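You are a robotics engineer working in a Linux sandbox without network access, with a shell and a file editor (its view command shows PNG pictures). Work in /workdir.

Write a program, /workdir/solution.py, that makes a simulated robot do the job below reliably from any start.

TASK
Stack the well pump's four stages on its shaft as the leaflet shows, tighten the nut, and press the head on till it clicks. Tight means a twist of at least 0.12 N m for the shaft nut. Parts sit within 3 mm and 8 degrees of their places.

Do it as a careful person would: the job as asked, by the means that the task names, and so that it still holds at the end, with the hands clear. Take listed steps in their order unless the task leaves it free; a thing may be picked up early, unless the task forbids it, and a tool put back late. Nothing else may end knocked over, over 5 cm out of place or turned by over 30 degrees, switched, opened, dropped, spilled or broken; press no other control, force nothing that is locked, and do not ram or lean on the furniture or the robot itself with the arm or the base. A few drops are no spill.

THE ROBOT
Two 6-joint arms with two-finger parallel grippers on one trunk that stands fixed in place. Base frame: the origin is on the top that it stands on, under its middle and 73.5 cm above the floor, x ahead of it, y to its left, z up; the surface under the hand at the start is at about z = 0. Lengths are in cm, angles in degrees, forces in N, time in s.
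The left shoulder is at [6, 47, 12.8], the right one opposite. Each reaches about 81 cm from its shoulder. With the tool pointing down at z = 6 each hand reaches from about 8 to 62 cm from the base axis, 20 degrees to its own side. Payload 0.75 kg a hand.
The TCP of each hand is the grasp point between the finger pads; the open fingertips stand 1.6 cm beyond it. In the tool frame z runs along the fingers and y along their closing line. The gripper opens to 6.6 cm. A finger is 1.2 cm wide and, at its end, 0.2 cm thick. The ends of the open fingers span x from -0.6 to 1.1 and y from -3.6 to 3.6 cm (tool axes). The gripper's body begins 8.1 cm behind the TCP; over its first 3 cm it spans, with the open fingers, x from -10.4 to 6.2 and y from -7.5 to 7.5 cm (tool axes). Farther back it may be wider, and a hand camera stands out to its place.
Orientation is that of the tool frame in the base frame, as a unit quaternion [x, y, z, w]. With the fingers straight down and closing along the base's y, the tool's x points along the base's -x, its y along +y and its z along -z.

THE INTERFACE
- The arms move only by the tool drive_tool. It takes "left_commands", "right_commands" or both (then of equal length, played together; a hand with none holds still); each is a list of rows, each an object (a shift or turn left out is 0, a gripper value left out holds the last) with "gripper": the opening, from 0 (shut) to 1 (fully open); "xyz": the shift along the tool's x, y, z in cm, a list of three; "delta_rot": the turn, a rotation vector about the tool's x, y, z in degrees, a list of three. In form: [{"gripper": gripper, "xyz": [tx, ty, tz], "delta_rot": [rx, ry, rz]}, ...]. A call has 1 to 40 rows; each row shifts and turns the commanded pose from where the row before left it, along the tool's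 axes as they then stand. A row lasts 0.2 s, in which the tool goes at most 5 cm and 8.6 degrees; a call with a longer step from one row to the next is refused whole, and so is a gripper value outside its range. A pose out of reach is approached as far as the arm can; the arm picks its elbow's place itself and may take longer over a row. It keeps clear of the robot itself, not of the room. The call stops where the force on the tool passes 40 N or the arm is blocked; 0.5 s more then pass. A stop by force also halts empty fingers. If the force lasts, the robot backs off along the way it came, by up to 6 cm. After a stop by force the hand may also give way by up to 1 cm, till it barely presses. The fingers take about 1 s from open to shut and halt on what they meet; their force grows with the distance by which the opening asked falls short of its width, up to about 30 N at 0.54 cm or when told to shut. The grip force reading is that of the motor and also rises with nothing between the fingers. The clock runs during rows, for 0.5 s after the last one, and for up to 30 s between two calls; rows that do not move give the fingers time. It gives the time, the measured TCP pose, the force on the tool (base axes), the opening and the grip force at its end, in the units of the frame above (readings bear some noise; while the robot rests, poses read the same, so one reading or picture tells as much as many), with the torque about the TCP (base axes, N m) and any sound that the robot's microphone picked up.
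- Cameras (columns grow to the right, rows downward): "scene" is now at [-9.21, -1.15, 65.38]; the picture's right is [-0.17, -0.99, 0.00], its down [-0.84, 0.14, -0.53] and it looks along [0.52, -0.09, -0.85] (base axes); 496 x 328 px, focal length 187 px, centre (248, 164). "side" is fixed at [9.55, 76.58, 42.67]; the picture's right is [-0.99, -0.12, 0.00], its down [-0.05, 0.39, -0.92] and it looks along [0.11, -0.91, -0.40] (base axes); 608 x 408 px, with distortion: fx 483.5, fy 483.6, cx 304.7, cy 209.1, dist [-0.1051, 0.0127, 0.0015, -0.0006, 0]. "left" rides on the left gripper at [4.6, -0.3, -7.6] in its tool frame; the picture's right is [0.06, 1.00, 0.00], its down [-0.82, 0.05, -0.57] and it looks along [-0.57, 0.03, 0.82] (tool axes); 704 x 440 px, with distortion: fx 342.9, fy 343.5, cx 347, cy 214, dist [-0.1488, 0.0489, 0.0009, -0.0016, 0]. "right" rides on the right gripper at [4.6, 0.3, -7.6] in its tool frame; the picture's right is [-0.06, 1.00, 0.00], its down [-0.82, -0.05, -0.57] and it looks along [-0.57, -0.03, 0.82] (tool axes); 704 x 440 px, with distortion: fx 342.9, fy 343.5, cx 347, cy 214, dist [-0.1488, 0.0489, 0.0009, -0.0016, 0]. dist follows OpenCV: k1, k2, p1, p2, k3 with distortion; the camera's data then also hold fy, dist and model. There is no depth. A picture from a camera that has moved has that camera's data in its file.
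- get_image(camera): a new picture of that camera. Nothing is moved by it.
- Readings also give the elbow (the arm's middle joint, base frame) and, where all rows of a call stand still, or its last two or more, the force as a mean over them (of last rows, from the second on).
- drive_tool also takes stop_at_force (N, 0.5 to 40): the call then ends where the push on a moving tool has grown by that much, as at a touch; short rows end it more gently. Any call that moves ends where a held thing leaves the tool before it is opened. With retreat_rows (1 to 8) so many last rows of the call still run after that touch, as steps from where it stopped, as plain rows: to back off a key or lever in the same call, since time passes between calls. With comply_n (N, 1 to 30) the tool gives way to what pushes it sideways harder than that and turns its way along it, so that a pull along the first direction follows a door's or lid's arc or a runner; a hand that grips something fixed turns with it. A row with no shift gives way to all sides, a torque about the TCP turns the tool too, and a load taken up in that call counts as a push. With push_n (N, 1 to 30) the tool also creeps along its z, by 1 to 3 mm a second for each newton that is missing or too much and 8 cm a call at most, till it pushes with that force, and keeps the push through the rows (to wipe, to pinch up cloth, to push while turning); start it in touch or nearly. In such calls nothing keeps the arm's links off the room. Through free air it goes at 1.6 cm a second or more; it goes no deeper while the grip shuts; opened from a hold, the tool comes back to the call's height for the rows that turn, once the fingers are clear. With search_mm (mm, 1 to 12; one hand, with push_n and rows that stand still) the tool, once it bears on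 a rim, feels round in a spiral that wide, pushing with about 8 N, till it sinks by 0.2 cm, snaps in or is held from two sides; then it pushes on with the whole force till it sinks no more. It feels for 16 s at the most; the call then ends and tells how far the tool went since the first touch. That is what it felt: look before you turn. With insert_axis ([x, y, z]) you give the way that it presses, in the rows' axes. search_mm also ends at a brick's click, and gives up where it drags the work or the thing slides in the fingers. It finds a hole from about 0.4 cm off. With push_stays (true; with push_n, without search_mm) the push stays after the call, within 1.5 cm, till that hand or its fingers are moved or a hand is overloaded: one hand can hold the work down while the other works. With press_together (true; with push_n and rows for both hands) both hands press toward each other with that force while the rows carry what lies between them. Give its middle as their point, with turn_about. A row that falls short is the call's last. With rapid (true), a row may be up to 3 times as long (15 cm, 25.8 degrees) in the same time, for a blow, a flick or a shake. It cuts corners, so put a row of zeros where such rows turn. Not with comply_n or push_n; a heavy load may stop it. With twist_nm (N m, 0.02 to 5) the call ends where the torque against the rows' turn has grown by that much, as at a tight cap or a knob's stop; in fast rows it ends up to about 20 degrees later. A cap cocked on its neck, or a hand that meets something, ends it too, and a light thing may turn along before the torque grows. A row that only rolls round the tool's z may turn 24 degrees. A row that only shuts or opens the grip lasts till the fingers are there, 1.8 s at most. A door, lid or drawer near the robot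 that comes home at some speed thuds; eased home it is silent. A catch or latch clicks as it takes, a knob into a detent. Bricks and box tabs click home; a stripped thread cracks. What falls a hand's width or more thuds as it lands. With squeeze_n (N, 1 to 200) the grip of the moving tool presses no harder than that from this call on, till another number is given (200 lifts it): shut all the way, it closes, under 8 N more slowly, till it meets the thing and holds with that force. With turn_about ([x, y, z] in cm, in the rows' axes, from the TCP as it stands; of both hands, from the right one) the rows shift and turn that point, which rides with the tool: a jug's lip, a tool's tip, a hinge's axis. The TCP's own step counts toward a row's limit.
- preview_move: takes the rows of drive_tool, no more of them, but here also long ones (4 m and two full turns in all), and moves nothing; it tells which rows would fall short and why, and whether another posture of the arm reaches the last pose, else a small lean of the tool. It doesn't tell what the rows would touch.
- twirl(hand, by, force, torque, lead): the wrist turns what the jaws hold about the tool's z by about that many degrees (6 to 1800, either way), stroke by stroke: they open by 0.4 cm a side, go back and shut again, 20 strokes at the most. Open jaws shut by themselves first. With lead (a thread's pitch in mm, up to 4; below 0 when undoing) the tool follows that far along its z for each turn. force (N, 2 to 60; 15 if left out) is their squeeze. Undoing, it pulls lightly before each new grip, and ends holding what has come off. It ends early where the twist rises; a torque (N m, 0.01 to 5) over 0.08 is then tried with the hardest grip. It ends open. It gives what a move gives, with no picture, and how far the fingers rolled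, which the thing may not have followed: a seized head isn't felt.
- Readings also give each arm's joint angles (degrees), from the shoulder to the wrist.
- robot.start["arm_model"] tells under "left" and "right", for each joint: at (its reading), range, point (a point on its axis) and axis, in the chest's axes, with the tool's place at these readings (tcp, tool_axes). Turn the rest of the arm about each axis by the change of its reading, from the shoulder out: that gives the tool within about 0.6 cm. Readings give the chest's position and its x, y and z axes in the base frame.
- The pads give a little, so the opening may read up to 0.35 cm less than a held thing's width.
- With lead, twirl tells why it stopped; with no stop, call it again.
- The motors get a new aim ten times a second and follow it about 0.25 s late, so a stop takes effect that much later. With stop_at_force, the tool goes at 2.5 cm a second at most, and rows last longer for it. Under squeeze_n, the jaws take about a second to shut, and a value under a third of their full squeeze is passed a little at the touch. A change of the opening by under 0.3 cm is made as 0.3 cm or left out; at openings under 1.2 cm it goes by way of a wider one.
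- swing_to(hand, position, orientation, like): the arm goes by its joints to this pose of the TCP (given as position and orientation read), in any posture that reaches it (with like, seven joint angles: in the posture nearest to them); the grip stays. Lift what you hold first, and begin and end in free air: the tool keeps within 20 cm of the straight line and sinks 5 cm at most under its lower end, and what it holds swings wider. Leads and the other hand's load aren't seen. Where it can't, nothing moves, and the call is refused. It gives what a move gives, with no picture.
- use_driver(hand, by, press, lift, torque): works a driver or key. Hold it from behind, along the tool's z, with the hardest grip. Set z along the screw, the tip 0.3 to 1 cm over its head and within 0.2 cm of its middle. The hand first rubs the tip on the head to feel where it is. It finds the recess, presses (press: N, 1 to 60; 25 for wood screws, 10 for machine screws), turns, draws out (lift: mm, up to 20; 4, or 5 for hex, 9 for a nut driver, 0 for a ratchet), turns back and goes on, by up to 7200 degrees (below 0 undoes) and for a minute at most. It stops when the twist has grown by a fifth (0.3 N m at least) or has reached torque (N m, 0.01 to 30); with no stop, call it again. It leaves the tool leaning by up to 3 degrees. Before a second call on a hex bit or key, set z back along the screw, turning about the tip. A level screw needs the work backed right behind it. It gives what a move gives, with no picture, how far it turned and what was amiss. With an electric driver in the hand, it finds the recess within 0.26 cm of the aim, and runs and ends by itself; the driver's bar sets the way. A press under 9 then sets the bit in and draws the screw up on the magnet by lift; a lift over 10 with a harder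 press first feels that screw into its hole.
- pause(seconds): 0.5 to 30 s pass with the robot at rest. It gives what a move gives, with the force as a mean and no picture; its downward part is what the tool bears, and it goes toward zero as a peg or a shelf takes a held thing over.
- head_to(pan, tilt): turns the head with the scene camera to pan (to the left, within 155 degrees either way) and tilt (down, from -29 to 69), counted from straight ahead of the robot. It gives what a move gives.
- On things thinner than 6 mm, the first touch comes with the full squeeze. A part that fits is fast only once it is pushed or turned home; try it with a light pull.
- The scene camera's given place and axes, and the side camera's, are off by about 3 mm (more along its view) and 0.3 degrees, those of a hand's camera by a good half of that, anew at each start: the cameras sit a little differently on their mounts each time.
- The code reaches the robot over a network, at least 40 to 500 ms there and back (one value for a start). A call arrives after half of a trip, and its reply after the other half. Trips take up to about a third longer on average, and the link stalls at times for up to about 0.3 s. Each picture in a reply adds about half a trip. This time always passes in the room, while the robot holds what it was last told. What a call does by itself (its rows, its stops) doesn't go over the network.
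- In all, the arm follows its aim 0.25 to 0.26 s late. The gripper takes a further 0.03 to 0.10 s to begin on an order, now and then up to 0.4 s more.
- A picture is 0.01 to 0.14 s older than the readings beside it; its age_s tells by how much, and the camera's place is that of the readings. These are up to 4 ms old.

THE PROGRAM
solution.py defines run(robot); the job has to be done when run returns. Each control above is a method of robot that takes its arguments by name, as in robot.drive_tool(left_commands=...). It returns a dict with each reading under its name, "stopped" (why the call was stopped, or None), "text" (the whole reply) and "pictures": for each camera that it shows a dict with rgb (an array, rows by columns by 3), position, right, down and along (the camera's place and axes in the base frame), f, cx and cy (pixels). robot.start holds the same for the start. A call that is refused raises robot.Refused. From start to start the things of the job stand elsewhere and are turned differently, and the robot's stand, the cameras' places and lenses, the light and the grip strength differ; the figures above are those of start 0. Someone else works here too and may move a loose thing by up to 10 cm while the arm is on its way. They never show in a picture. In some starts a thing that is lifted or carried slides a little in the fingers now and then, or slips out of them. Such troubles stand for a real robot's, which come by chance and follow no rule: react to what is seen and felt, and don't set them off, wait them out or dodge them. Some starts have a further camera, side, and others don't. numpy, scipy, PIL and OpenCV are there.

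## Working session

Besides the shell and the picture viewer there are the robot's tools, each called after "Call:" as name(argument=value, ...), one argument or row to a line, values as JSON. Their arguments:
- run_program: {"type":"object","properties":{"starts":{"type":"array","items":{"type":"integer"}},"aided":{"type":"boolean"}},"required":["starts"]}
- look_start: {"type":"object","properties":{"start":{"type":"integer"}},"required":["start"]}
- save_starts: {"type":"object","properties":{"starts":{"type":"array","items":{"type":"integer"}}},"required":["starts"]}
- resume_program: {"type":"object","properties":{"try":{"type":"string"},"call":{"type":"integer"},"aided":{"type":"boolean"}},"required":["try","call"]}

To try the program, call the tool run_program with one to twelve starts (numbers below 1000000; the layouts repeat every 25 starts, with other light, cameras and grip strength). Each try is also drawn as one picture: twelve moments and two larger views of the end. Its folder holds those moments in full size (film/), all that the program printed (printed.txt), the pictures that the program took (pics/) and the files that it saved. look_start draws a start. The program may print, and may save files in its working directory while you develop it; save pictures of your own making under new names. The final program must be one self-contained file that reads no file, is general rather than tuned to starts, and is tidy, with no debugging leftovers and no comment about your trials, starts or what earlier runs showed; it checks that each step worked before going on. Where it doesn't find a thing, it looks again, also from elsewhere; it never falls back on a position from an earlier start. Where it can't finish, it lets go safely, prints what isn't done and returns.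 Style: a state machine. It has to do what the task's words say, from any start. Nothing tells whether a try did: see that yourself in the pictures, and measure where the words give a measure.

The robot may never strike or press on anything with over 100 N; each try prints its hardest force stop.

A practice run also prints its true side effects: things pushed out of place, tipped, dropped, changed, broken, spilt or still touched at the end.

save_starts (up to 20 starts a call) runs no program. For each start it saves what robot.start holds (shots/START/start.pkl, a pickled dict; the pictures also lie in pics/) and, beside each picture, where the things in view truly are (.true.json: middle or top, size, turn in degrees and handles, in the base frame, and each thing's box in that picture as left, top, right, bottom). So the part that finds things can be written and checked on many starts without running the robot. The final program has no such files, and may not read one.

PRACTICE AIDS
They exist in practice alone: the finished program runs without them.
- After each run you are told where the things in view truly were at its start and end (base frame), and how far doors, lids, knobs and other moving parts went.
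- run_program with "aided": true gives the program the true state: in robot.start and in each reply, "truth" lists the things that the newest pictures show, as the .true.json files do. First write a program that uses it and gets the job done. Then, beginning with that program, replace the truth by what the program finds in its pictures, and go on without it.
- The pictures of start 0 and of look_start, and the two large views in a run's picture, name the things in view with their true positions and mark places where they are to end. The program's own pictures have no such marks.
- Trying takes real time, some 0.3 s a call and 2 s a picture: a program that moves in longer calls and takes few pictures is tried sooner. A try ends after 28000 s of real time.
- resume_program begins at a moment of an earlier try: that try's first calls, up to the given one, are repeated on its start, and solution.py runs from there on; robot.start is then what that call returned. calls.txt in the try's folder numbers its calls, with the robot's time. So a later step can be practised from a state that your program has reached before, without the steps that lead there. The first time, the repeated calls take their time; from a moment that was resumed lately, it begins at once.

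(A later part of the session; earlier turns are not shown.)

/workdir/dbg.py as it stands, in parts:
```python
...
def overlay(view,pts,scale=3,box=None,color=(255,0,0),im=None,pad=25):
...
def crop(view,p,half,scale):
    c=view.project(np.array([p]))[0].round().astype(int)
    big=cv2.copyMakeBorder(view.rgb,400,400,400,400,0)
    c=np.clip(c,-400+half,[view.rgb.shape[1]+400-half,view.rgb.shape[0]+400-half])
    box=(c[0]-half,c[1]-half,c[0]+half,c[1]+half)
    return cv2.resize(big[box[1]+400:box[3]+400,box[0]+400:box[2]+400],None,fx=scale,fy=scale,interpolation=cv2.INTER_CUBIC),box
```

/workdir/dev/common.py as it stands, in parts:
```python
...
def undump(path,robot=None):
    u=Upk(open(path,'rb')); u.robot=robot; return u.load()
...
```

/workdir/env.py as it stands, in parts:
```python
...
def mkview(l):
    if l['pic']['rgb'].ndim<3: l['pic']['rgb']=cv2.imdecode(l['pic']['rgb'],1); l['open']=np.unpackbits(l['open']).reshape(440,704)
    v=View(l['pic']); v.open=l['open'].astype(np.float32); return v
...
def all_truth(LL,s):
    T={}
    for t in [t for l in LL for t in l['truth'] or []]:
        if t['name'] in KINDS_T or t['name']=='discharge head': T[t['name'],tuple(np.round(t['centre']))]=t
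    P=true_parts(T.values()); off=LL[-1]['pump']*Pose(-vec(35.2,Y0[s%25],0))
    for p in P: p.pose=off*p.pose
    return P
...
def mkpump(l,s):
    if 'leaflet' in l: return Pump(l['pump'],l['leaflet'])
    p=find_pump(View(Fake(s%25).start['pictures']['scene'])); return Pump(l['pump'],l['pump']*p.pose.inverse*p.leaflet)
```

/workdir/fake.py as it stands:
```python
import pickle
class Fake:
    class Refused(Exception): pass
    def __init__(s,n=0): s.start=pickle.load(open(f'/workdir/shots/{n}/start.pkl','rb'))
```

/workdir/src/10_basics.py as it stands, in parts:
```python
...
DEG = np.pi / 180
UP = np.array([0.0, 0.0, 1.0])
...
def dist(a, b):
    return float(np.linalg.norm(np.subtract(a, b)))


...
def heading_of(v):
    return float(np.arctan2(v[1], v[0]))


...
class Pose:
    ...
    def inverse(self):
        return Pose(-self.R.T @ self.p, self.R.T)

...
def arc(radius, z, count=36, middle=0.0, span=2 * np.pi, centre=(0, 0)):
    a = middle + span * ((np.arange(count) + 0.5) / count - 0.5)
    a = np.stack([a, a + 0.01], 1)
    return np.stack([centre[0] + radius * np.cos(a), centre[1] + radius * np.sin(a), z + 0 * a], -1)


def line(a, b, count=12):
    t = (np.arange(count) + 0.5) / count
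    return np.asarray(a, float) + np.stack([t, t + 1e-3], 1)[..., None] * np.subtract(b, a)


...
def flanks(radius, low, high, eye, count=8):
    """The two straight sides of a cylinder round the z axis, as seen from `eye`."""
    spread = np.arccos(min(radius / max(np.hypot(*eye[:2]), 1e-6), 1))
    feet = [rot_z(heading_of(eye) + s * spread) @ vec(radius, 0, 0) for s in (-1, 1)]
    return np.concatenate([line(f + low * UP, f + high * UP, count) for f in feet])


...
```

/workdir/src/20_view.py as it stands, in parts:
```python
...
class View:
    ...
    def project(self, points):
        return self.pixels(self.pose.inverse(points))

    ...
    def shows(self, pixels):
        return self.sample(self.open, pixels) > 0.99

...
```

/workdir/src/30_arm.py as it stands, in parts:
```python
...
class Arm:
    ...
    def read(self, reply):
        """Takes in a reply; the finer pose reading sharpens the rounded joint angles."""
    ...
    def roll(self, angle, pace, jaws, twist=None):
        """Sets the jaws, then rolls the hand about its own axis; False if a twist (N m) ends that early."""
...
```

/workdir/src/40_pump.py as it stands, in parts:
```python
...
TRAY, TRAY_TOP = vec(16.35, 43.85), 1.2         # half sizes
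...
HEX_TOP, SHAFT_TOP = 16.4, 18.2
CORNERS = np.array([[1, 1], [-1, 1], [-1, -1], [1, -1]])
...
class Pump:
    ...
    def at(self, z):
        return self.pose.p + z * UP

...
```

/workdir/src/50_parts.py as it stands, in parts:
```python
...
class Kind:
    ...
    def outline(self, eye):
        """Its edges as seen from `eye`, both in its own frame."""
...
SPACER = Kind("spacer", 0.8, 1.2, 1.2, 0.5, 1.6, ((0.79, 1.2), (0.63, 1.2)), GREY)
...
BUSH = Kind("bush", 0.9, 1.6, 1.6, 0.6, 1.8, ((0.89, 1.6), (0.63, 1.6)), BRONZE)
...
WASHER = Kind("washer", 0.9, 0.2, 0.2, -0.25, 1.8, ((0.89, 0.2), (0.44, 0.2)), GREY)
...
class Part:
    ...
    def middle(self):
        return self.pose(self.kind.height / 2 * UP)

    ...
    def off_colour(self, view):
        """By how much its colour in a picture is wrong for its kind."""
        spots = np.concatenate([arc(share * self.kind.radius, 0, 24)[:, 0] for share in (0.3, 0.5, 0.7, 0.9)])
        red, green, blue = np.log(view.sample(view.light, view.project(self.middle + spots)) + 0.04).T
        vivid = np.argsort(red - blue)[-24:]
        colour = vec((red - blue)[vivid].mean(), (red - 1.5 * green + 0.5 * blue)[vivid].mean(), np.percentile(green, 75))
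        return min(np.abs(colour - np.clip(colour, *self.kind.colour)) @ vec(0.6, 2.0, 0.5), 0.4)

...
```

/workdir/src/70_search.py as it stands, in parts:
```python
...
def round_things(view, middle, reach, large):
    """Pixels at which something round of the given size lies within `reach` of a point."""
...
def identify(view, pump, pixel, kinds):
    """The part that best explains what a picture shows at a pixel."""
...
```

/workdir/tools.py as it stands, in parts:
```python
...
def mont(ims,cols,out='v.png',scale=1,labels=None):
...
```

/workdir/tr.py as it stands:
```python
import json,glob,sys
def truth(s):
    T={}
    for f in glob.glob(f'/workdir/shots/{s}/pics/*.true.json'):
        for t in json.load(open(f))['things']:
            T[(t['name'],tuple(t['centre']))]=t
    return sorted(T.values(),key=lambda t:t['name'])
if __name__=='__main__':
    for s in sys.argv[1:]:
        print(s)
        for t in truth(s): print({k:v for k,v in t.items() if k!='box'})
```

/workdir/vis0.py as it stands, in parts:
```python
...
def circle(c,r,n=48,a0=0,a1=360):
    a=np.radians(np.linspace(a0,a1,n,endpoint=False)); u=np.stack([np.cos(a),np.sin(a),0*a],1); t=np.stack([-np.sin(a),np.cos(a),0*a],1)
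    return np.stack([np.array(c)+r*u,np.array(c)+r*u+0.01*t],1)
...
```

```bash
cd /workdir; awk '/choose 15/{p=1} p' runs/023_start10/printed.txt | grep -v "^\[.*\(carry\|release\|next_part\|pick\|inspect\)" | cut -c1-130 | head -75;  awk '/choose 13/{p=1} p' runs/023_start14/printed.txt | grep -v "^\[.*\(carry\|release\|next_part\|pick\|inspect\)" | cut -c1-130 | head -24
```

```text
[429] t=0 real=1609 choose 15
   nut right mid [ 22.64 -18.13   2.03] yaw 21 lean 0.1 sc 0.79 tooltilt 22
   open 1.4 force 33.0 pad in part [-0.06 -0.11  0.54]
[437] t=868 real=1638 line_up 15
   nut right mid [35.9   0.48 21.32] yaw -2 lean 0.4 sc 0.79 tooltilt 22 axis [0. 0. 0.] pad [-0.13 -0.25  0.68]
[438] t=0 real=1640 lower 15
    g [ 0.02  0.09 19.11] 1.4
    g [ 0.11  0.04 18.2 ] 1.4
    g [ 0.15  0.1  18.18] 1.4
    WIGGLE [ 0.23  0.01 18.18] 1.4
    g [ 0.28  0.06 18.19] 1.4
    WIGGLE [ 0.25 -0.03 18.18] 1.4
    g [ 0.32  0.09 18.19] 1.4
    WIGGLE [ 0.34 -0.1  18.17] 1.4
    g [ 0.39 -0.02 18.18] 1.4
    WIGGLE [ 0.43 -0.07 18.17] 1.4
Step 16, nut: it does not go down the shaft
[449] t=902 real=1908 recover 15
[452] t=907 real=1929 line_up 15
   nut right mid [35.86  0.27 21.62] yaw -0 lean 0.3 sc 0.72 tooltilt 22 axis [0. 0. 0.] pad [-0.12 -0.23  0.66]
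[453] t=0 real=1931 lower 15
    g [ 0.07  0.02 19.22] 1.4
    g [-0.1   0.1  17.68] 1.4
[460] t=919 real=1963 check 15
   nut right mid [35.71  0.49 18.57] yaw 2 lean 2.4 sc 0.69 tooltilt 22 rise 0.77
[461] t=0 real=1964 tighten 15
    roll [-0.11  0.13 18.25] q5 113 1.46 12.7 [-0.13, 0.04, -0.04]
    roll [-0.14  0.23 18.43] q5 113 1.48 14.4 [-0.13, 0.06, 0.07]
    roll [-0.05  0.12 17.9 ] q5 113 1.49 15.7 [-0.08, 0.08, 0.03]
    roll [-0.05  0.11 17.65] q5 113 1.49 16.2 [-0.07, 0.06, 0.02]
    roll [-0.15  0.15 18.45] q5 113 1.48 14.5 [0.08, 0.01, 0.02]
    roll [-0.07  0.11 17.52] q5 113 1.49 14.5 [-0.15, 0.14, 0.01]
    roll [-0.13  0.2  18.05] q5 113 1.48 15.1 [-0.12, 0.12, -0.01]
    roll [-0.05  0.09 17.55] q5 113 1.48 15.5 [-0.04, 0.05, 0.0]
    roll [-0.17  0.22 17.94] q5 113 1.48 15.1 [-0.09, 0.1, 0.04]
    roll [-0.11  0.11 17.4 ] q5 113 1.49 16.3 [0.02, 0.01, 0.11]
   !call 494 drive_tool stopped in row 3 (right hand): the torque grew by the amount asked; the commanded pose is now the measured
    before rest: M [-0.1, 0.09, -0.06] F [0.5, 1.4, 0.8] q5 -121.8 1.49
    roll [-0.04  0.08 17.33] q5 -122 1.49 15.3 [-0.08, 0.01, 0.01]
[495] t=1017 real=2445 torque_up 15
   !call 504 drive_tool stopped in row 22 (right hand): the torque grew by the amount asked; the commanded pose is now the measure
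    before rest: M [0.06, 0.16, 0.03] F [-2.2, -4.2, -0.3] q5 -68.7 1.46
    roll [ 0.58 -0.56 17.64] q5 -69 1.46 32.7 [0.04, 0.13, 0.01]
[508] t=1046 real=2572 check 15
   nut right mid [35.83  0.46 17.85] yaw 35 lean 0.8 sc 0.38 tooltilt 22 rise 0.05
[509] t=0 real=2573 choose 16
   head right mid [ 53.41 -26.87   3.18] yaw 27 lean 22.3 sc 0.74 tooltilt 28
   open 3.56 force 33.1 pad in part [-0.06 -0.02  2.96]
[517] t=1067 real=2598 line_up 16
   head right mid [35.67  0.5  22.53] yaw 60 lean 0.5 sc 0.72 tooltilt 28 axis [0. 0. 0.] pad [-0.05 -0.    2.95]
[518] t=0 real=2602 lower 16
    g [-0.16  0.01 19.11] 3.56
    g [ 0.02 -0.   17.66] 3.56
    g [ 0.03  0.01 17.37] 3.56
[523] t=1075 real=2649 press 16
    push [-0.3  0.2 -5. ] [-0.02 -0.04 17.36] lean 0.6 
    push [ 0.3  1.3 -8. ] [-0.17 -0.13 17.34] lean 0.4 
    push [  2.9   3.4 -11. ] [-0.18 -0.14 17.28] lean 0.7 
    push [  6.1   5.5 -14. ] [ 0.28 -0.05 17.27] lean 1.9 
    push [  3.4   6.1 -17. ] [ 0.27 -0.02 17.23] lean 1.0 
    push [  0.2   6.5 -20. ] [ 0.1  -0.01 17.22] lean 0.9 
    push [ -1.5   7.  -23. ] [-0.41  0.09 17.2 ] lean 1.5 
    push [  4.5   7.  -22. ] [-0.43  0.04 17.17] lean 0.5 
    push [ -1.5  13.  -22. ] [-0.79  0.51 17.25] lean 3.4 
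   !call 533 drive_tool stopped in row 5 (right hand): the arm was blocked; the commanded pose is now the measured one | t: 1103.5
    before rest: M [0.05, -0.04, 0.02] F [-2.9, -4.6, -3.3] q5 -8.2 3.56
    push [ -7.5   7.  -22. ] [-0.95  0.22 17.38] lean 4.0 
Step 17, head: the right arm was stopped: stopped in row 5 (right hand): the arm was blocked; the commanded pose is now the measur
[534] t=1104 real=3070 recover 16
[537] t=1110 real=3102 line_up 16
   head right mid [35.73  0.33 23.06] yaw 60 lean 0.8 sc 0.69 tooltilt 28 axis [0. 0. 0.] pad [-0.03  0.01  2.85]
[538] t=0 real=3104 lower 16
    g [-0.02  0.05 19.49] 3.56
    g [ 0.06  0.07 17.4 ] 3.56
[542] t=1116 real=3147 press 16
[689] t=0 real=2681 choose 13
   spider right mid [ 50.3  -29.92   2.43] yaw 1 lean 0.5 sc 0.61 tooltilt 16
   open 5.91 force 31.3 pad in part [-0.03 -0.01  0.9 ]
[698] t=1302 real=2706 line_up 13
   spider right mid [ 35.9  -14.3   21.76] yaw 31 lean 0.9 sc 0.60 tooltilt 15 axis [0. 0. 0.] pad [-0.09 -0.02  0.95]
[699] t=0 real=2708 lower 13
    g [ 0.09  0.04 19.54] 5.91
    g [-0.04 -0.05 17.75] 5.91
    g [ 0.02  0.02 16.75] 5.91
    g [ 0.    0.04 15.92] 5.91
    g [ 0.16  0.25 15.84] 5.91
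    WIGGLE [ 0.22  0.26 15.85] 5.91
    g [ 0.22  0.28 15.83] 5.91
    WIGGLE [ 0.19  0.22 15.85] 5.91
    g [ 0.25  0.31 15.84] 5.91
    WIGGLE [ 0.29  0.3  15.85] 5.91
    g [ 0.33  0.33 15.83] 5.91
    WIGGLE [ 0.3   0.3  15.83] 5.91
Step 14, spider: it does not go down the shaft
[713] t=1331 real=2900 recover 13
[716] t=1336 real=2921 line_up 13
   spider right mid [ 36.   -14.64  21.65] yaw 30 lean 3.7 sc 0.60 tooltilt 18 axis [0. 0. 0.] pad [-0.06 -0.03  0.9 ]
[717] t=0 real=2923 lower 13
    g [ 0.07  0.15 19.09] 5.91
```

```bash
cd /workdir; cat tools.py | head -30; ls runs/023_start10/film runs/023_start10/pics | head -30; cat > q2.py <<'E'
from env import *
L=undump('runs/023_start10/log.pkl')
print([(i,l['state'],l['done'],l['n']) for i,l in enumerate(L) if l['done']>=15][:22])
for l in L:
    if l['n'] in (460,509,556): print(l['n'],[(t['name'][-6:],t['centre'],t['yaw'],t['tilt']) for t in l['truth']][-7:])
E
python3 q2.py
```

```text
import cv2,numpy as np,pickle
def mont(ims,cols,out='v.png',scale=1,labels=None):
    h=max(i.shape[0] for i in ims); w=max(i.shape[1] for i in ims)
    rows=(len(ims)+cols-1)//cols
    H,W=int(h*scale),int(w*scale)
    M=np.zeros((rows*H,cols*W,3),np.uint8)
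    for k,i in enumerate(ims):
        if i.ndim==2: i=np.dstack([i]*3)
        i=np.clip(i,0,255).astype(np.uint8)
        j=cv2.resize(i,(int(i.shape[1]*scale),int(i.shape[0]*scale)),interpolation=cv2.INTER_CUBIC if scale>1 else cv2.INTER_AREA)
        if labels: cv2.putText(j,str(labels[k]),(3,14),0,0.5,(255,255,0),1)
        M[k//cols*H:k//cols*H+j.shape[0],k%cols*W:k%cols*W+j.shape[1]]=j
    cv2.imwrite('/workdir/'+out,M[...,::-1])
def load(p): return pickle.load(open(p,'rb'))
runs/023_start10/film:
00_0s.png
01_52s.png
02_110s.png
03_234s.png
04_365s.png
05_559s.png
06_770s.png
07_952s.png
08_1174s.png
09_1609s.png
10_1979s.png
11_2369s.png

runs/023_start10/pics:
000_left.json
000_left.png
000_right.json
000_right.png
000_scene.json
000_scene.png
000_side.json
000_side.png
007_scene.json
007_scene.png
009_right.json
009_right.png
012_right.json
012_right.png
014_right.json
[(79, 'inspect', 15, 432), (80, 'line_up', 15, 438), (81, 'line_up', 15, 453), (82, 'check', 15, 461), (83, 'check', 15, 509), (84, 'inspect', 16, 511), (85, 'line_up', 16, 518), (86, 'line_up', 16, 538), (87, 'check', 16, 556), (88, 'check', 16, 558), (89, 'check', 16, 560), (90, 'survey', 16, 562), (91, 'survey', 16, 564), (92, 'survey', 16, 566), (93, 'survey', 16, 568), (94, 'survey', 16, 570), (95, 'survey', 16, 572), (96, 'survey', 16, 574), (97, 'survey', 16, 576), (98, 'survey', 16, 578), (99, 'survey', 16, 580), (100, 'survey', 16, 582)]
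509 [('peller', [36.0, -0.9, 11.0], -103.0, 0), ('spacer', [36.1, -0.9, 12.2], -148.0, 0), ('ffuser', [36.1, -1.0, 13.7], -161.0, 0), ('e bush', [36.0, -1.0, 16.0], 42.0, 0), ('spider', [36.0, -1.0, 16.0], 11.0, 0), ('washer', [36.0, -0.9, 16.8], -170.0, 0), ('ft nut', [36.0, -0.9, 17.7], -146.0, 0)]
556 [('peller', [36.0, -0.8, 11.0], -101.0, 0), ('spacer', [36.0, -0.8, 12.2], -144.0, 0), ('ffuser', [36.0, -0.8, 13.7], -160.0, 0), ('e bush', [36.1, -0.8, 16.0], 44.0, 0), ('spider', [36.0, -0.7, 16.1], 12.0, 0), ('washer', [36.0, -0.8, 16.8], -169.0, 0), ('ft nut', [36.0, -0.8, 17.7], -145.0, 0)]
```

```bash
cd /workdir; cat > q2.py <<'E'
from env import *
L=undump('runs/023_start10/log.pkl')
ims=[]
for i in (82,83,85,88):
    l=L[i]; v=mkview(l); p=mkpump(l,10); p.shoulder=16.8
    im=v.rgb.copy()
    pts=np.r_[p.outline(v.pose)[:,0], p.pose(np.concatenate([line(np.r_[a*TRAY,1.2],np.r_[b*TRAY,1.2],80) for a,b in zip(CORNERS,np.roll(CORNERS,-1,0))]))[:,0]]
    for u in v.project(pts): cv2.circle(im,tuple(np.clip(u,-9,999).astype(int)),1,(255,0,0),-1)
    ims.append(im)
mont(ims,2)
E
python3 q2.py
```

```text
(no output)
```

View /workdir/v.png

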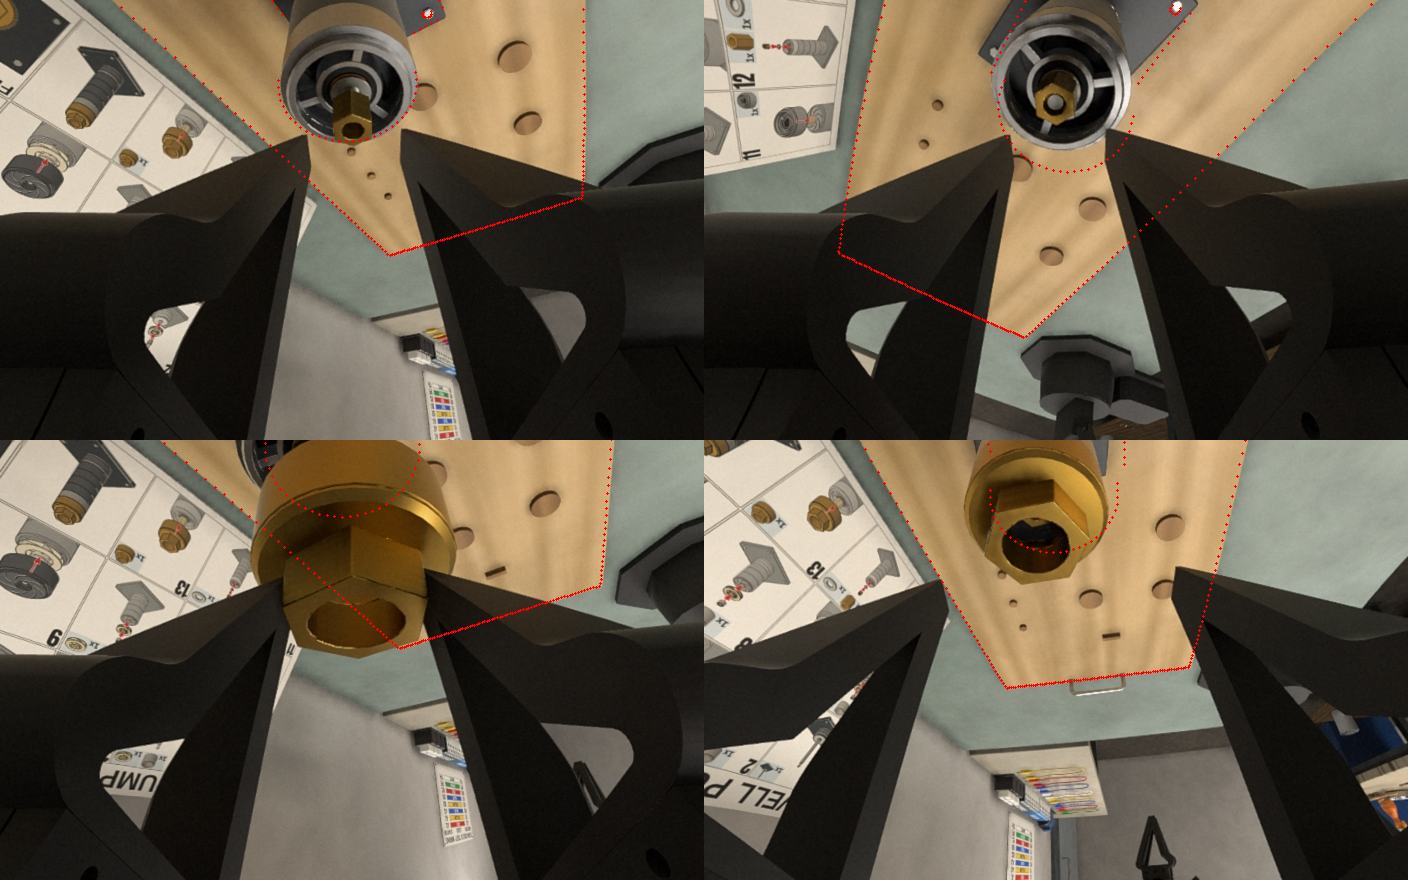

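```bash
cd /workdir
cat > q3.py <<'E'
import re,sys,glob
for d in sorted(glob.glob('runs/%s_start*'%sys.argv[1])):
    t=open(d+'/printed.txt').read()
    for m in re.finditer(r'line_up (\d+)\n\s+(\w+) (\w+) mid.*lean (\S+) sc (\S+) tooltilt (\S+) axis (\[.*?\]) pad (\[.*?\])\n.*(?:lower|hang_washer) \d+\n((?:    .*\n)*)',t):
        rows=re.findall(r'(\w+) \[ *(\S+) +(\S+) +(\S+?) *\]',m[9])
        if any(r[0]!='g' for r in rows) or (m[2]=='washer' and len(rows)>2):
            print(d.split('start')[1],m[1],m[2][:3],m[3][0],'tilt',m[6],'ax',re.sub(' +',' ',m[7]),' '.join(('W' if r[0]!='g' else '')+'%.1f'%float(r[3]) for r in rows))
E
python3 q3.py 023; for s in 0 1 2 4 6 7 10 14; do echo -n "$s: "; grep -A1 "line_up" runs/023_start$s/printed.txt | grep axis | sed -E 's/ +([a-z]{3}).*axis \[ *([^ ]+) +([^ ]+) .*pad.*/\1(\2,\3)/' | head -18 | tr '\n' ' '; echo; done
```

```text
0 0 imp r tilt 32 ax [-0.02 0.09 0. ] 19.4 17.9 16.8 15.9 14.9 13.0 11.1 9.2 7.2 5.9 5.9 W5.9 5.9
0 2 dif l tilt 36 ax [0.1 0.07 0. ] 18.9 17.8 16.8 15.9 15.2 13.6 12.0 10.6 9.3 7.9 6.5 5.4 5.4 W5.2 5.2
10 15 nut r tilt 22 ax [0. 0. 0.] 19.1 18.2 18.2 W18.2 18.2 W18.2 18.2 W18.2 18.2 W18.2
14 10 spa l tilt 61 ax [ 0.04 -0.05 0. ] 19.2 18.0 17.4 17.2 16.8 16.6 W16.4 16.0 15.8 W15.7 15.4 W15.4 14.9 14.6 14.5 W14.3
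14 10 spa l tilt 61 ax [-0. 0. 0.] 19.6 18.2 18.2 W17.7 17.2 17.1 W16.7 16.2 16.0 W15.8 15.7 W15.1
14 10 spa l tilt 61 ax [-0.02 -0.01 0. ] 19.1 18.1 17.8 17.6 W17.3 17.0 16.5 16.4 W16.2 15.9 15.8 W15.8 15.7 W15.7
14 10 spa l tilt -55 ax [0. 0. 0.] 19.1 18.2 18.2 W17.3 16.6 16.5 W15.6 14.6 14.2
14 12 bus l tilt 60 ax [0.01 0.05 0. ] 18.7 17.9 17.6 17.5 W17.1 16.6 16.5 W16.2 15.9 15.9 W15.5 15.3
14 13 spi r tilt 15 ax [0. 0. 0.] 19.5 17.8 16.8 15.9 15.8 W15.8 15.8 W15.8 15.8 W15.8 15.8 W15.8
14 13 spi r tilt 18 ax [0. 0. 0.] 19.1 17.8 16.9 16.1 15.9 W15.9 15.9 W15.3 14.7
14 14 was r tilt 27 ax [0. 0. 0.] 19.1 18.2 19.3 17.6
14 15 nut r tilt -0 ax [0. 0. 0.] 19.3 18.2 18.1 W18.1 18.1 W18.1 18.1 W18.1 18.1 W18.1
14 15 nut r tilt -0 ax [0. 0. 0.] 18.8 18.1 18.1 W18.1 18.1 W18.1 18.1 W18.1 18.1 W18.1
14 15 nut r tilt -1 ax [0. 0. 0.] 19.4 18.1 18.1 W18.1 18.1 W18.1 18.1 W18.1 18.1 W18.1
14 15 nut r tilt 14 ax [0. 0. 0.] 19.4 18.2 18.2 W18.2 18.2 W18.2 18.2 W18.2 18.2 W18.2
14 15 nut r tilt 14 ax [0. 0. 0.] 19.3 18.2 18.1 W18.1 18.1 W18.2 18.2 W18.2 18.2 W18.2
14 15 nut r tilt 14 ax [0. 0. 0.] 19.4 18.2 18.1 W18.1 18.1 W18.1 18.1 W18.1 18.1 W18.2
14 15 nut r tilt 13 ax [0. 0. 0.] 19.2 18.2 18.2 W18.2 18.2 W18.2 18.2 W18.2 18.2 W18.2
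14 15 nut r tilt 13 ax [0. 0. 0.] 19.4 18.1 18.1 W18.1 18.1 W18.1 18.2 W18.1 18.1 W18.2
14 15 nut r tilt 13 ax [0. 0. 0.] 19.3 18.2 18.1 W18.1 18.1 W18.1 18.1 W18.1 18.1 W18.1
14 15 nut r tilt 14 ax [0. 0. 0.] 19.3 18.2 18.2 W18.2 18.2 W18.2 18.2 W18.2 18.2 W18.2
2 0 imp r tilt 32 ax [ 0.04 -0.07 0. ] 19.5 17.8 16.7 15.8 15.0 13.0 11.1 9.3 7.5 5.9 5.9 W5.9 5.9
2 2 dif l tilt 37 ax [-0.05 0.04 0. ] 19.1 18.0 17.4 16.6 15.8 15.3 13.7 12.2 10.7 9.2 7.7 6.1 5.6 5.6 W5.2 5.2
2 8 dif r tilt 18 ax [0. 0. 0.] 19.1 17.8 17.0 16.3 15.6 15.0 13.3 11.7 10.7 10.7 W10.2 9.8
6 8 dif r tilt 30 ax [0. 0. 0.] 18.9 17.7 16.6 15.7 14.9 13.1 11.4 10.3 10.3 W9.9 9.9
7 7 spa l tilt 36 ax [-0.03 -0.01 0. ] 19.0 17.9 17.1 16.4 15.6 15.4 W15.0 13.4 12.1 11.7
7 10 spa l tilt 38 ax [-0.04 0.04 0. ] 19.0 17.8 16.9 16.3 15.9 15.7 W15.4 14.1
7 14 was l tilt 34 ax [-0.04 0.05 0. ] 19.1 18.3 19.1 18.3 19.0 18.3 19.2 17.5
7 15 nut r tilt 54 ax [0. 0.09 0. ] 19.3 18.2 18.2 W17.7 17.7
0: imp(-0.02,0.09) spa(0.04,0.1) dif(0.1,0.07) imp(0.03,0.05) spa(0.04,0.05) dif(0.,0.) imp(0.,0.) spa(0.08,0.05) dif(0.,0.) imp(0.,0.) spa(0.06,0.06) dif(0.,0.) bus(0.04,0.06) spi(0.,0.) was(0.08,0.03) nut(0.02,0.03) hea(0.,0.) 
1: imp(0.,0.) spa(0.01,-0.08) dif(0.1,-0.04) imp(0.01,-0.08) spa(0.03,-0.09) dif(0.,0.) imp(0.,0.) 
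2: imp(0.04,-0.07) spa(0.07,-0.07) dif(-0.05,0.04) imp(0.1,-0.06) spa(0.05,-0.09) dif(0.,0.) imp(0.,0.) spa(-0.03,0.01) dif(0.,0.) imp(0.,-0.06) 
4: imp(-0.03,0.04) spa(-0.08,-0.03) dif(0.,0.) imp(-0.1,-0.03) spa(-0.06,-0.03) dif(0.,0.) imp(0.,0.) spa(-0.04,-0.03) dif(0.,0.) imp(0.,0.) spa(-0.07,-0.02) dif(0.,0.) bus(-0.04,-0.05) spi(0.,0.) was(0.,0.) nut(-0.,0.03) hea(0.,0.) hea(0.,0.) 
6: imp(-0.1,-0.01) spa(-0.07,-0.01) dif(0.,0.) imp(0.,0.) spa(-0.09,-0.02) dif(0.,0.) imp(0.,0.) spa(-0.05,-0.03) dif(0.,0.) imp(0.,0.) spa(-0.04,-0.02) dif(0.,0.) bus(-0.03,0.01) spi(0.,0.) was(-0.01,-0.03) nut(0.,0.) hea(0.,0.) 
7: imp(0.02,-0.01) spa(0.06,0.04) dif(-0.04,-0.) imp(0.01,-0.03) spa(0.04,-0.) dif(0.,0.) imp(0.,0.) spa(-0.03,-0.01) dif(0.,0.) imp(0.07,0.08) spa(-0.04,0.04) dif(0.,0.) bus(-0.07,0.03) spi(0.,0.) was(-0.04,0.05) nut(0.,0.09) hea(0.,0.) 
10: imp(0.,0.) spa(0.06,-0.02) dif(0.,0.) imp(0.04,0.03) spa(0.02,-0.01) dif(0.,0.) imp(0.,0.) spa(0.06,0.01) dif(0.,0.) imp(0.,0.) spa(0.07,-0.04) dif(0.,0.) bus(0.,0.) spi(0.,0.) was(0.,0.) nut(0.,0.) nut(0.,0.) hea(0.,0.) 
14: imp(0.02,0.01) spa(0.03,0.02) dif(0.,0.) imp(0.02,-0.) spa(-0.,-0.05) dif(0.,0.) imp(0.,0.) spa(0.07,-0.09) dif(0.,0.) imp(0.,0.) spa(0.04,-0.05) spa(-0.,0.) spa(-0.02,-0.01) spa(0.,0.) dif(0.,0.) bus(0.01,0.05) spi(0.,0.) spi(0.,0.) 
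```

```bash
cd /workdir; cat > q2.py <<'E'
from env import *
ims=[];lab=[]
for s,dn in ((10,12),(10,14),(10,15),(4,14),(6,15),(14,14),(14,15),(0,15)):
    L=undump(f'runs/023_start{s}/log.pkl')
    l=[l for l in L if l['state']=='line_up' and l['done']==dn][0]; v=mkview(l); p=mkpump(l,s)
    eye=p.pose.inverse(v.pose.p)
    edges = p.pose(np.r_[arc(0.32, SHAFT_TOP, 14, heading_of(-eye), 2.4),flanks(0.385, SHAFT_TOP - 1.2, SHAFT_TOP - 0.15, eye, 12)])
    im,box=crop(v,p.at(18.5),55,3); overlay(v,edges[:,0],3,box,im=im); ims.append(im); lab.append(f'{s} {dn}')
mont(ims,4,labels=lab)
E
python3 q2.py
```

```text
(no output)
```

View /workdir/v.png

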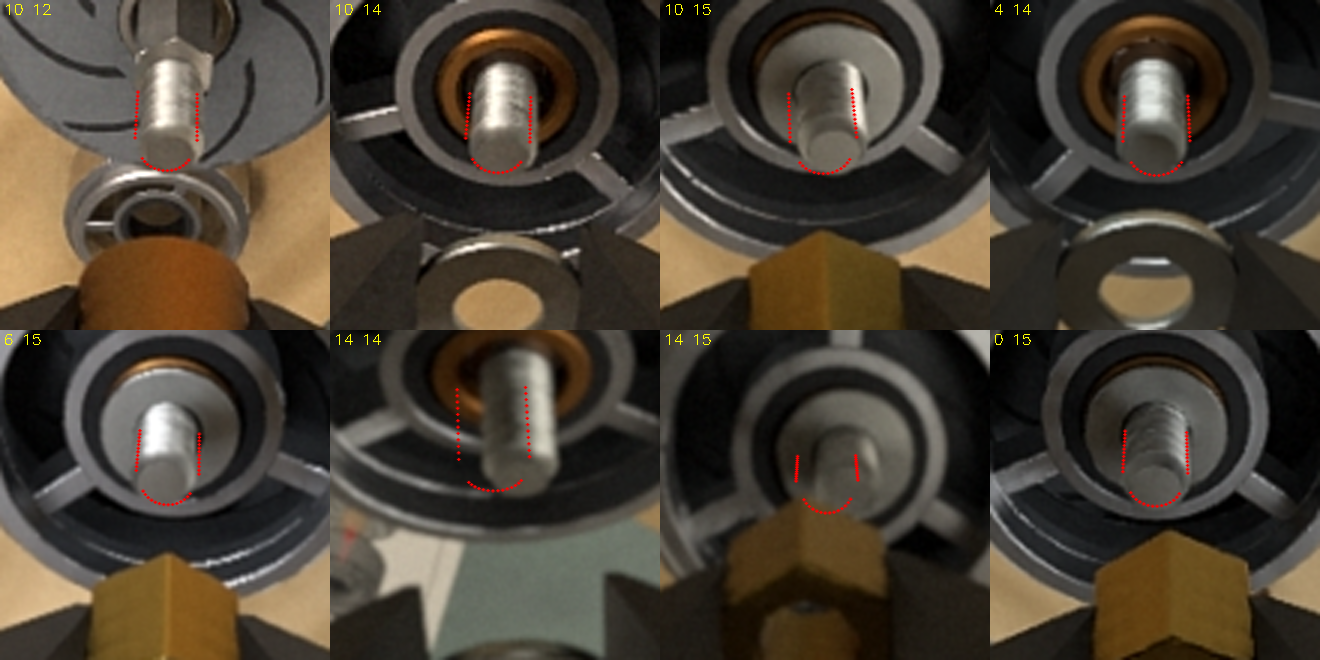

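```bash
cd /workdir; cat tr.py; cat > q1.py <<'E'
from env import *
for s in (0,1,2,4,6,7,10,14):
    L=undump(f'runs/023_start{s}/log.pkl'); first={}
    for l in L:
        for t in l['truth'] or []:
            c=np.array(t['centre'])
            if c[2]>5: continue
            k=first.setdefault(t['name'],[])
            if not any(dist(c,o[0])<0.6 for o in k): k.append((c,l['n'],l['state']))
    print(s,{n[-6:]:[(tuple(c[:2].tolist()),i) for c,i,_ in k] for n,k in first.items() if len(k)>(4 if n in('stage impeller','steel spacer','stage diffuser') else 1)})
E
python3 q1.py; for s in 1 2 6; do grep -n "Step" runs/023_start$s/printed.txt | cut -c1-80 | head -4; done; grep -A1 "survey 0" runs/023_start1/printed.txt | cut -c1-600
```

```text
import json,glob,sys
def truth(s):
    T={}
    for f in glob.glob(f'/workdir/shots/{s}/pics/*.true.json'):
        for t in json.load(open(f))['things']:
            T[(t['name'],tuple(t['centre']))]=t
    return sorted(T.values(),key=lambda t:t['name'])
if __name__=='__main__':
    for s in sys.argv[1:]:
        print(s)
        for t in truth(s): print({k:v for k,v in t.items() if k!='box'})
0 {}
1 {}
2 {}
4 {}
6 {}
7 {}
10 {}
14 {}
171:Step 8, spacer: it is not where it was
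177:Step 8, spacer: it is not where it was
183:Step 8, spacer: it is not where it was
189:Step 8, spacer: it is not where it was
238:Step 11, spacer: it cannot be reached
242:Step 11, spacer: it cannot be reached
246:Step 11, spacer: it cannot be reached
250:Step 11, spacer: it cannot be reached
231:Step 11, spacer: it cannot be reached
[31] t=0 real=90 survey 0
    imp(34.1,4.4,2.4)0.89 imp(34.1,13.6,2.4)0.88 imp(24.9,4.4,2.4)0.88 imp(24.9,13.5,2.4)0.88 spaL(-7.6,-70.6,0.8)0.61 spa(46.8,-4.5,1.8)0.57 spa(47.7,8.6,1.8)0.53 spaL(42.9,68.3,0.8)0.46 dif(31.0,-47.2,2.4)0.79 dif(19.5,-5.8,2.5)0.78 dif(40.5,-42.7,2.4)0.70 dif(21.1,-17.5,2.5)0.67 bus(14.8,25.4,0.8)0.90 spi(45.8,-11.5,2.5)0.75 was(32.0,21.9,2.1)0.89 was(53.0,-1.3,0.1)0.64 nut(28.5,-20.6,2.0)0.92 hea(42.5,-32.1,3.0)0.74 looks 39
```

```bash
cd /workdir; cat det1.py; cat > q2.py <<'E'
from env import *
ims=[];lab=[]
for s,pts in ((1,[(52.6,-1.3),(52.8,17.1)]),(2,[(53.5,-3.3)]),(14,[(53.3,2.8)])):
    L=undump(f'runs/023_start{s}/log.pkl'); T=all_truth(L,s)
    for xy in pts:
        P=min([p for p in T if p.kind is SPACER],key=lambda p:dist(p.middle[:2],xy)); print(s,P.middle.round(2),P.lying)
        c=[]
        for i,l in enumerate(L):
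            if l['state'] not in('survey','inspect'): continue
            d=dist(l['pic']['position'],P.middle)
            if d>36: continue
            v=mkview(l); u=v.project(P.middle[None])
            if v.shows(u)[0] and v.pose.inverse(P.middle)[2]>0: c.append((d,i,v))
        print(len(c),[(round(d),i) for d,i,v in c][:12])
        for d,i,v in c[:5] if s!=14 else [x for x in c if L[x[1]]['state']=='inspect'][:2]+c[:3]:
            im,box=crop(v,P.middle,32,4); ims.append(im); lab.append(f'{s} #{i} d{d:.0f}')
mont(ims,5,labels=lab)
E
python3 q2.py
```

```text
exec(open('/workdir/env.py').read())
X=[]
if __name__=='__main__':
  for d in sys.argv[1:]:
    s=int(d.split('start')[1]); t0=time.time()
    LL=undump(f'{d}/log.pkl'); L=[l for l in LL if l['state']=='survey'][:12]; P=all_truth(LL[:24],s); pump=mkpump(L[0],s); room=Room(pump,arms,[])
    found=[]
    for i,l in enumerate(L):
        v=mkview(l); mid=v.ground(vec(352,110),2)[0]; mask_fixtures(v,pump)
        for p in find_parts(v,pump,room,mid,22): p.view=v; found.append(p)
    D=distinct(found); print(d,len(D),'cpu %.0f'%(time.time()-t0))
    for p in P:
        near=[f for f in found if dist(f.middle[:2],p.middle[:2])<1.2 and f.kind.large==p.kind.large]; b=[f for f in D if f in near]
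        ok=b and b[0].kind is p.kind and b[0].lying==p.lying and dist(b[0].middle,p.middle)<0.6
        if not ok or b[0].score<0.46 or any(f.kind is not p.kind for f in near): print('  ','ok ' if ok else 'BAD',p.kind.name,'L'*int(p.lying),p.middle.round(1),[(f.kind.name[:4]+'L'*int(f.lying),round(float(f.score),2),round(dist(f.middle,p.middle),1)) for f in near])
    ex=[f for f in D if all(dist(f.middle[:2],p.middle[:2])>1.2 for p in P)]; X+=ex
    print('   extra',[(f.kind.name+'L'*int(f.lying),pump.pose.inverse(f.middle).round(0)[:2].tolist(),round(float(f.score),2)) for f in ex])
  if X: mont([show(f.view,f,40,3) for f in X[:32]],8,labels=[f.kind.name+'L'*int(f.lying)+' %.2f'%f.score for f in X])
1 [52.31 -0.92  0.6 ] False
4 [(35, 27), (20, 54), (26, 69), (35, 88)]
1 [52.48 17.48  0.6 ] False
8 [(36, 12), (32, 13), (33, 16), (35, 54), (24, 63), (33, 69), (35, 88), (36, 90)]
2 [54.25 -2.56  0.8 ] True
14 [(34, 27), (19, 40), (22, 49), (35, 69), (34, 71), (35, 72), (35, 73), (14, 74), (35, 75), (35, 76), (35, 80), (34, 96)]
14 [53.74  3.13  0.8 ] True
8 [(34, 13), (23, 34), (15, 61), (33, 97), (36, 100), (36, 135), (33, 162), (15, 163)]
```

View /workdir/v.png

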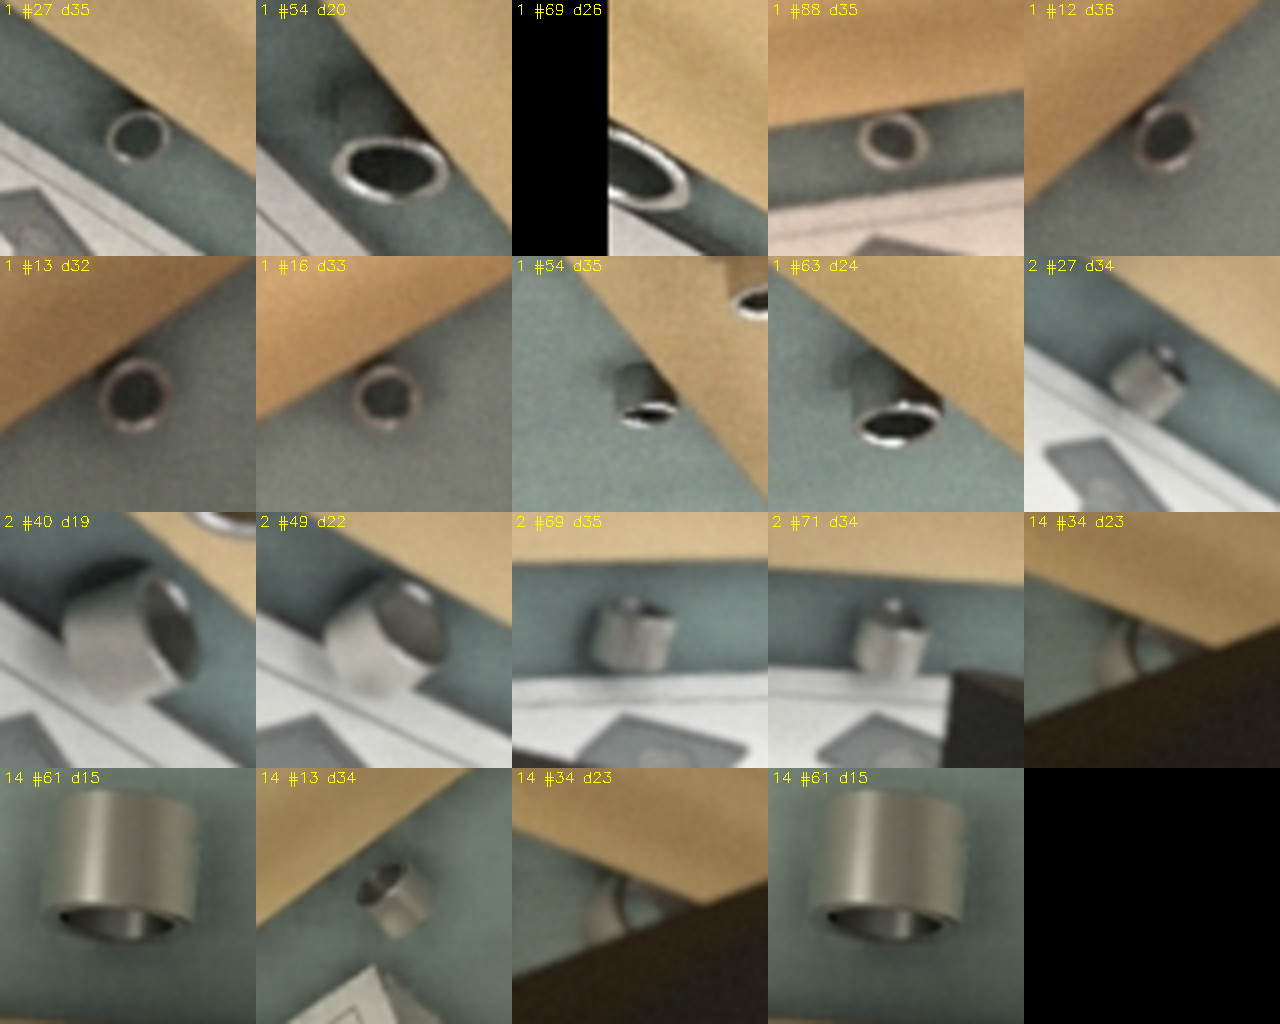

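```bash
cd /workdir; cat > q2.py <<'E'
from env import *
for s,xy,idx in ((1,(52.6,-1.3),(27,54,88)),(1,(52.8,17.1),(12,13,16,63,90)),(2,(53.5,-3.3),(27,40,49,69,71,74)),(14,(53.3,2.8),(13,61,97))):
    L=undump(f'runs/023_start{s}/log.pkl'); T=all_truth(L,s)
    P=min([p for p in T if p.kind is SPACER],key=lambda p:dist(p.middle[:2],xy))
    for i in idx:
        l=L[i]; v=mkview(l); pump=mkpump(l,s)
        u=v.project(P.middle[None]+0.5*UP)[0]; c=round_things(v,P.middle,4,False); c=[q for q in c if dist(q,u)<14]
        out=[]
        for k in (SPACER,WASHER,BUSH):
            p=identify(v,pump,c[0] if c else u,[k]); out.append('%s%s %.2f(%.2f) d%.1f h%.0f'%(k.name[:3],'L'*int(p.lying),p.score,p.off_colour(v),dist(p.middle,P.middle),heading_of(p.pose.axis)/DEG))
        print(s,i,l['state'],'d%.0f'%dist(v.pose.p,P.middle),'shown',v.shows(u[None])[0],'cand',len(c),out)
    print(pump.leaflet.inverse(P.middle).round(2),pump.pose.inverse(P.middle).round(2))
E
python3 q2.py; grep -n "Step" -B2 runs/023_start2/printed.txt | cut -c1-250 | head -8;  grep -n "Step" -B3 -A5 runs/023_start6/printed.txt | cut -c1-350 | head -12
```

```text
1 27 survey d35 shown True cand 1 ['spa 0.36(0.00) d0.1 h-132', 'was 0.41(0.00) d0.8 h-5', 'bus 0.16(0.18) d1.9 h50']
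1 54 inspect d20 shown True cand 1 ['spa 0.44(0.00) d2.1 h121', 'was 0.48(0.00) d1.6 h103', 'bus 0.20(0.14) d0.5 h40']
1 88 survey d35 shown True cand 1 ['spa 0.40(0.00) d1.4 h164', 'was 0.56(0.00) d0.8 h148', 'bus 0.22(0.12) d0.3 h-61']
[-2.29  8.81  0.6 ] [17.4  8.7  0.6]
1 12 survey d36 shown True cand 1 ['spa 0.34(0.00) d0.1 h-117', 'was 0.42(0.00) d0.9 h124', 'bus 0.20(0.09) d1.8 h155']
1 13 survey d32 shown True cand 1 ['spa 0.39(0.00) d0.1 h-24', 'was 0.48(0.00) d0.7 h-16', 'bus 0.08(0.26) d0.2 h-86']
1 16 survey d33 shown True cand 1 ['spaL 0.38(0.00) d0.4 h-4', 'was 0.35(0.00) d0.7 h144', 'busL 0.05(0.26) d0.4 h12']
1 63 inspect d24 shown True cand 1 ['spa 0.40(0.00) d0.2 h111', 'was 0.50(0.00) d2.3 h104', 'bus 0.24(0.11) d0.6 h65']
1 90 survey d36 shown True cand 1 ['spaL 0.38(0.00) d0.6 h-1', 'was 0.40(0.00) d0.9 h141', 'bus 0.22(0.08) d0.5 h-17']
[-2.21 27.21  0.6 ] [17.6 27.1  0.6]
2 27 survey d34 shown True cand 1 ['spaL 0.44(0.00) d0.1 h-0', 'was 0.38(0.00) d0.9 h15', 'bus 0.01(0.37) d0.5 h-54']
2 40 inspect d19 shown True cand 1 ['spaL 0.43(0.00) d0.1 h-2', 'was 0.24(0.00) d1.0 h111', 'busL -0.06(0.37) d0.6 h-11']
2 49 inspect d22 shown True cand 1 ['spa 0.31(0.00) d0.3 h13', 'was 0.25(0.00) d1.5 h-87', 'busL -0.09(0.37) d0.3 h3']
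2 69 survey d35 shown True cand 1 ['spaL 0.35(0.00) d0.7 h88', 'was 0.39(0.00) d0.8 h-123', 'busL -0.02(0.38) d0.6 h90']
2 71 survey d34 shown True cand 2 ['spa 0.29(0.00) d1.3 h-11', 'was 0.28(0.00) d1.2 h152', 'bus -0.01(0.20) d1.6 h-21']
2 74 inspect d14 shown True cand 1 ['spa 0.28(0.00) d0.2 h158', 'was 0.23(0.00) d1.6 h165', 'bus -0.11(0.35) d0.2 h-100']
[-1.88  7.75  0.8 ] [18.3  6.7  0.8]
14 13 survey d34 shown True cand 1 ['spaL 0.48(0.00) d0.3 h-179', 'was 0.30(0.00) d1.5 h138', 'busL 0.00(0.32) d0.7 h54']
14 61 inspect d15 shown True cand 1 ['spaL 0.46(0.00) d0.4 h2', 'was 0.26(0.00) d0.9 h18', 'busL 0.02(0.31) d0.7 h90']
14 97 survey d33 shown True cand 1 ['spa 0.36(0.00) d0.3 h92', 'was 0.39(0.00) d0.8 h61', 'bus -0.00(0.33) d0.4 h-84']
[-2.12 22.9   0.8 ] [17.9 17.7  0.8]
236-[351] t=0 real=1179 next_part 9
237-[351] t=0 real=1179 choose 10
238:Step 11, spacer: it cannot be reached
--
240-    spaL(52.6,-18.0,0.8)0.45 dif(16.7,-30.1,1.3)0.52 bus(21.0,26.9,2.0)0.77 spi(49.4,-16.8,2.5)0.61 was(32.9,22.1,2.1)0.90 was(54.1,-3.6,0.1)0.40 nut(26.2,-26.7,2.0)0.74 hea(50.9,-37.4,3.1)0.67 looks 27
241-[355] t=0 real=1192 choose 10
242:Step 11, spacer: it cannot be reached
--
228-   impeller left mid [36.06  5.31 13.38] yaw 9 lean 0.1 sc 0.75 tooltilt 16 rise -0.12
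229-[325] t=0 real=1121 next_part 9
230-[325] t=0 real=1121 choose 10
231:Step 11, spacer: it cannot be reached
232-[325] t=0 real=1123 survey 10
233-    spa(51.9,-0.6,1.8)0.54 dif(36.6,-32.2,2.4)0.75 bus(20.4,44.1,2.0)0.78 spi(46.4,-3.6,2.5)0.69 was(33.1,36.8,2.1)0.92 nut(20.6,3.9,2.0)0.88 hea(42.9,-22.0,3.1)0.66 looks 25
234-[330] t=0 real=1143 choose 10
235-[331] t=614 real=1149 inspect 10
236-   spacer left mid [51.83 -0.79  1.67] yaw -1 lean 0.1 sc 0.64 tooltilt 22
```

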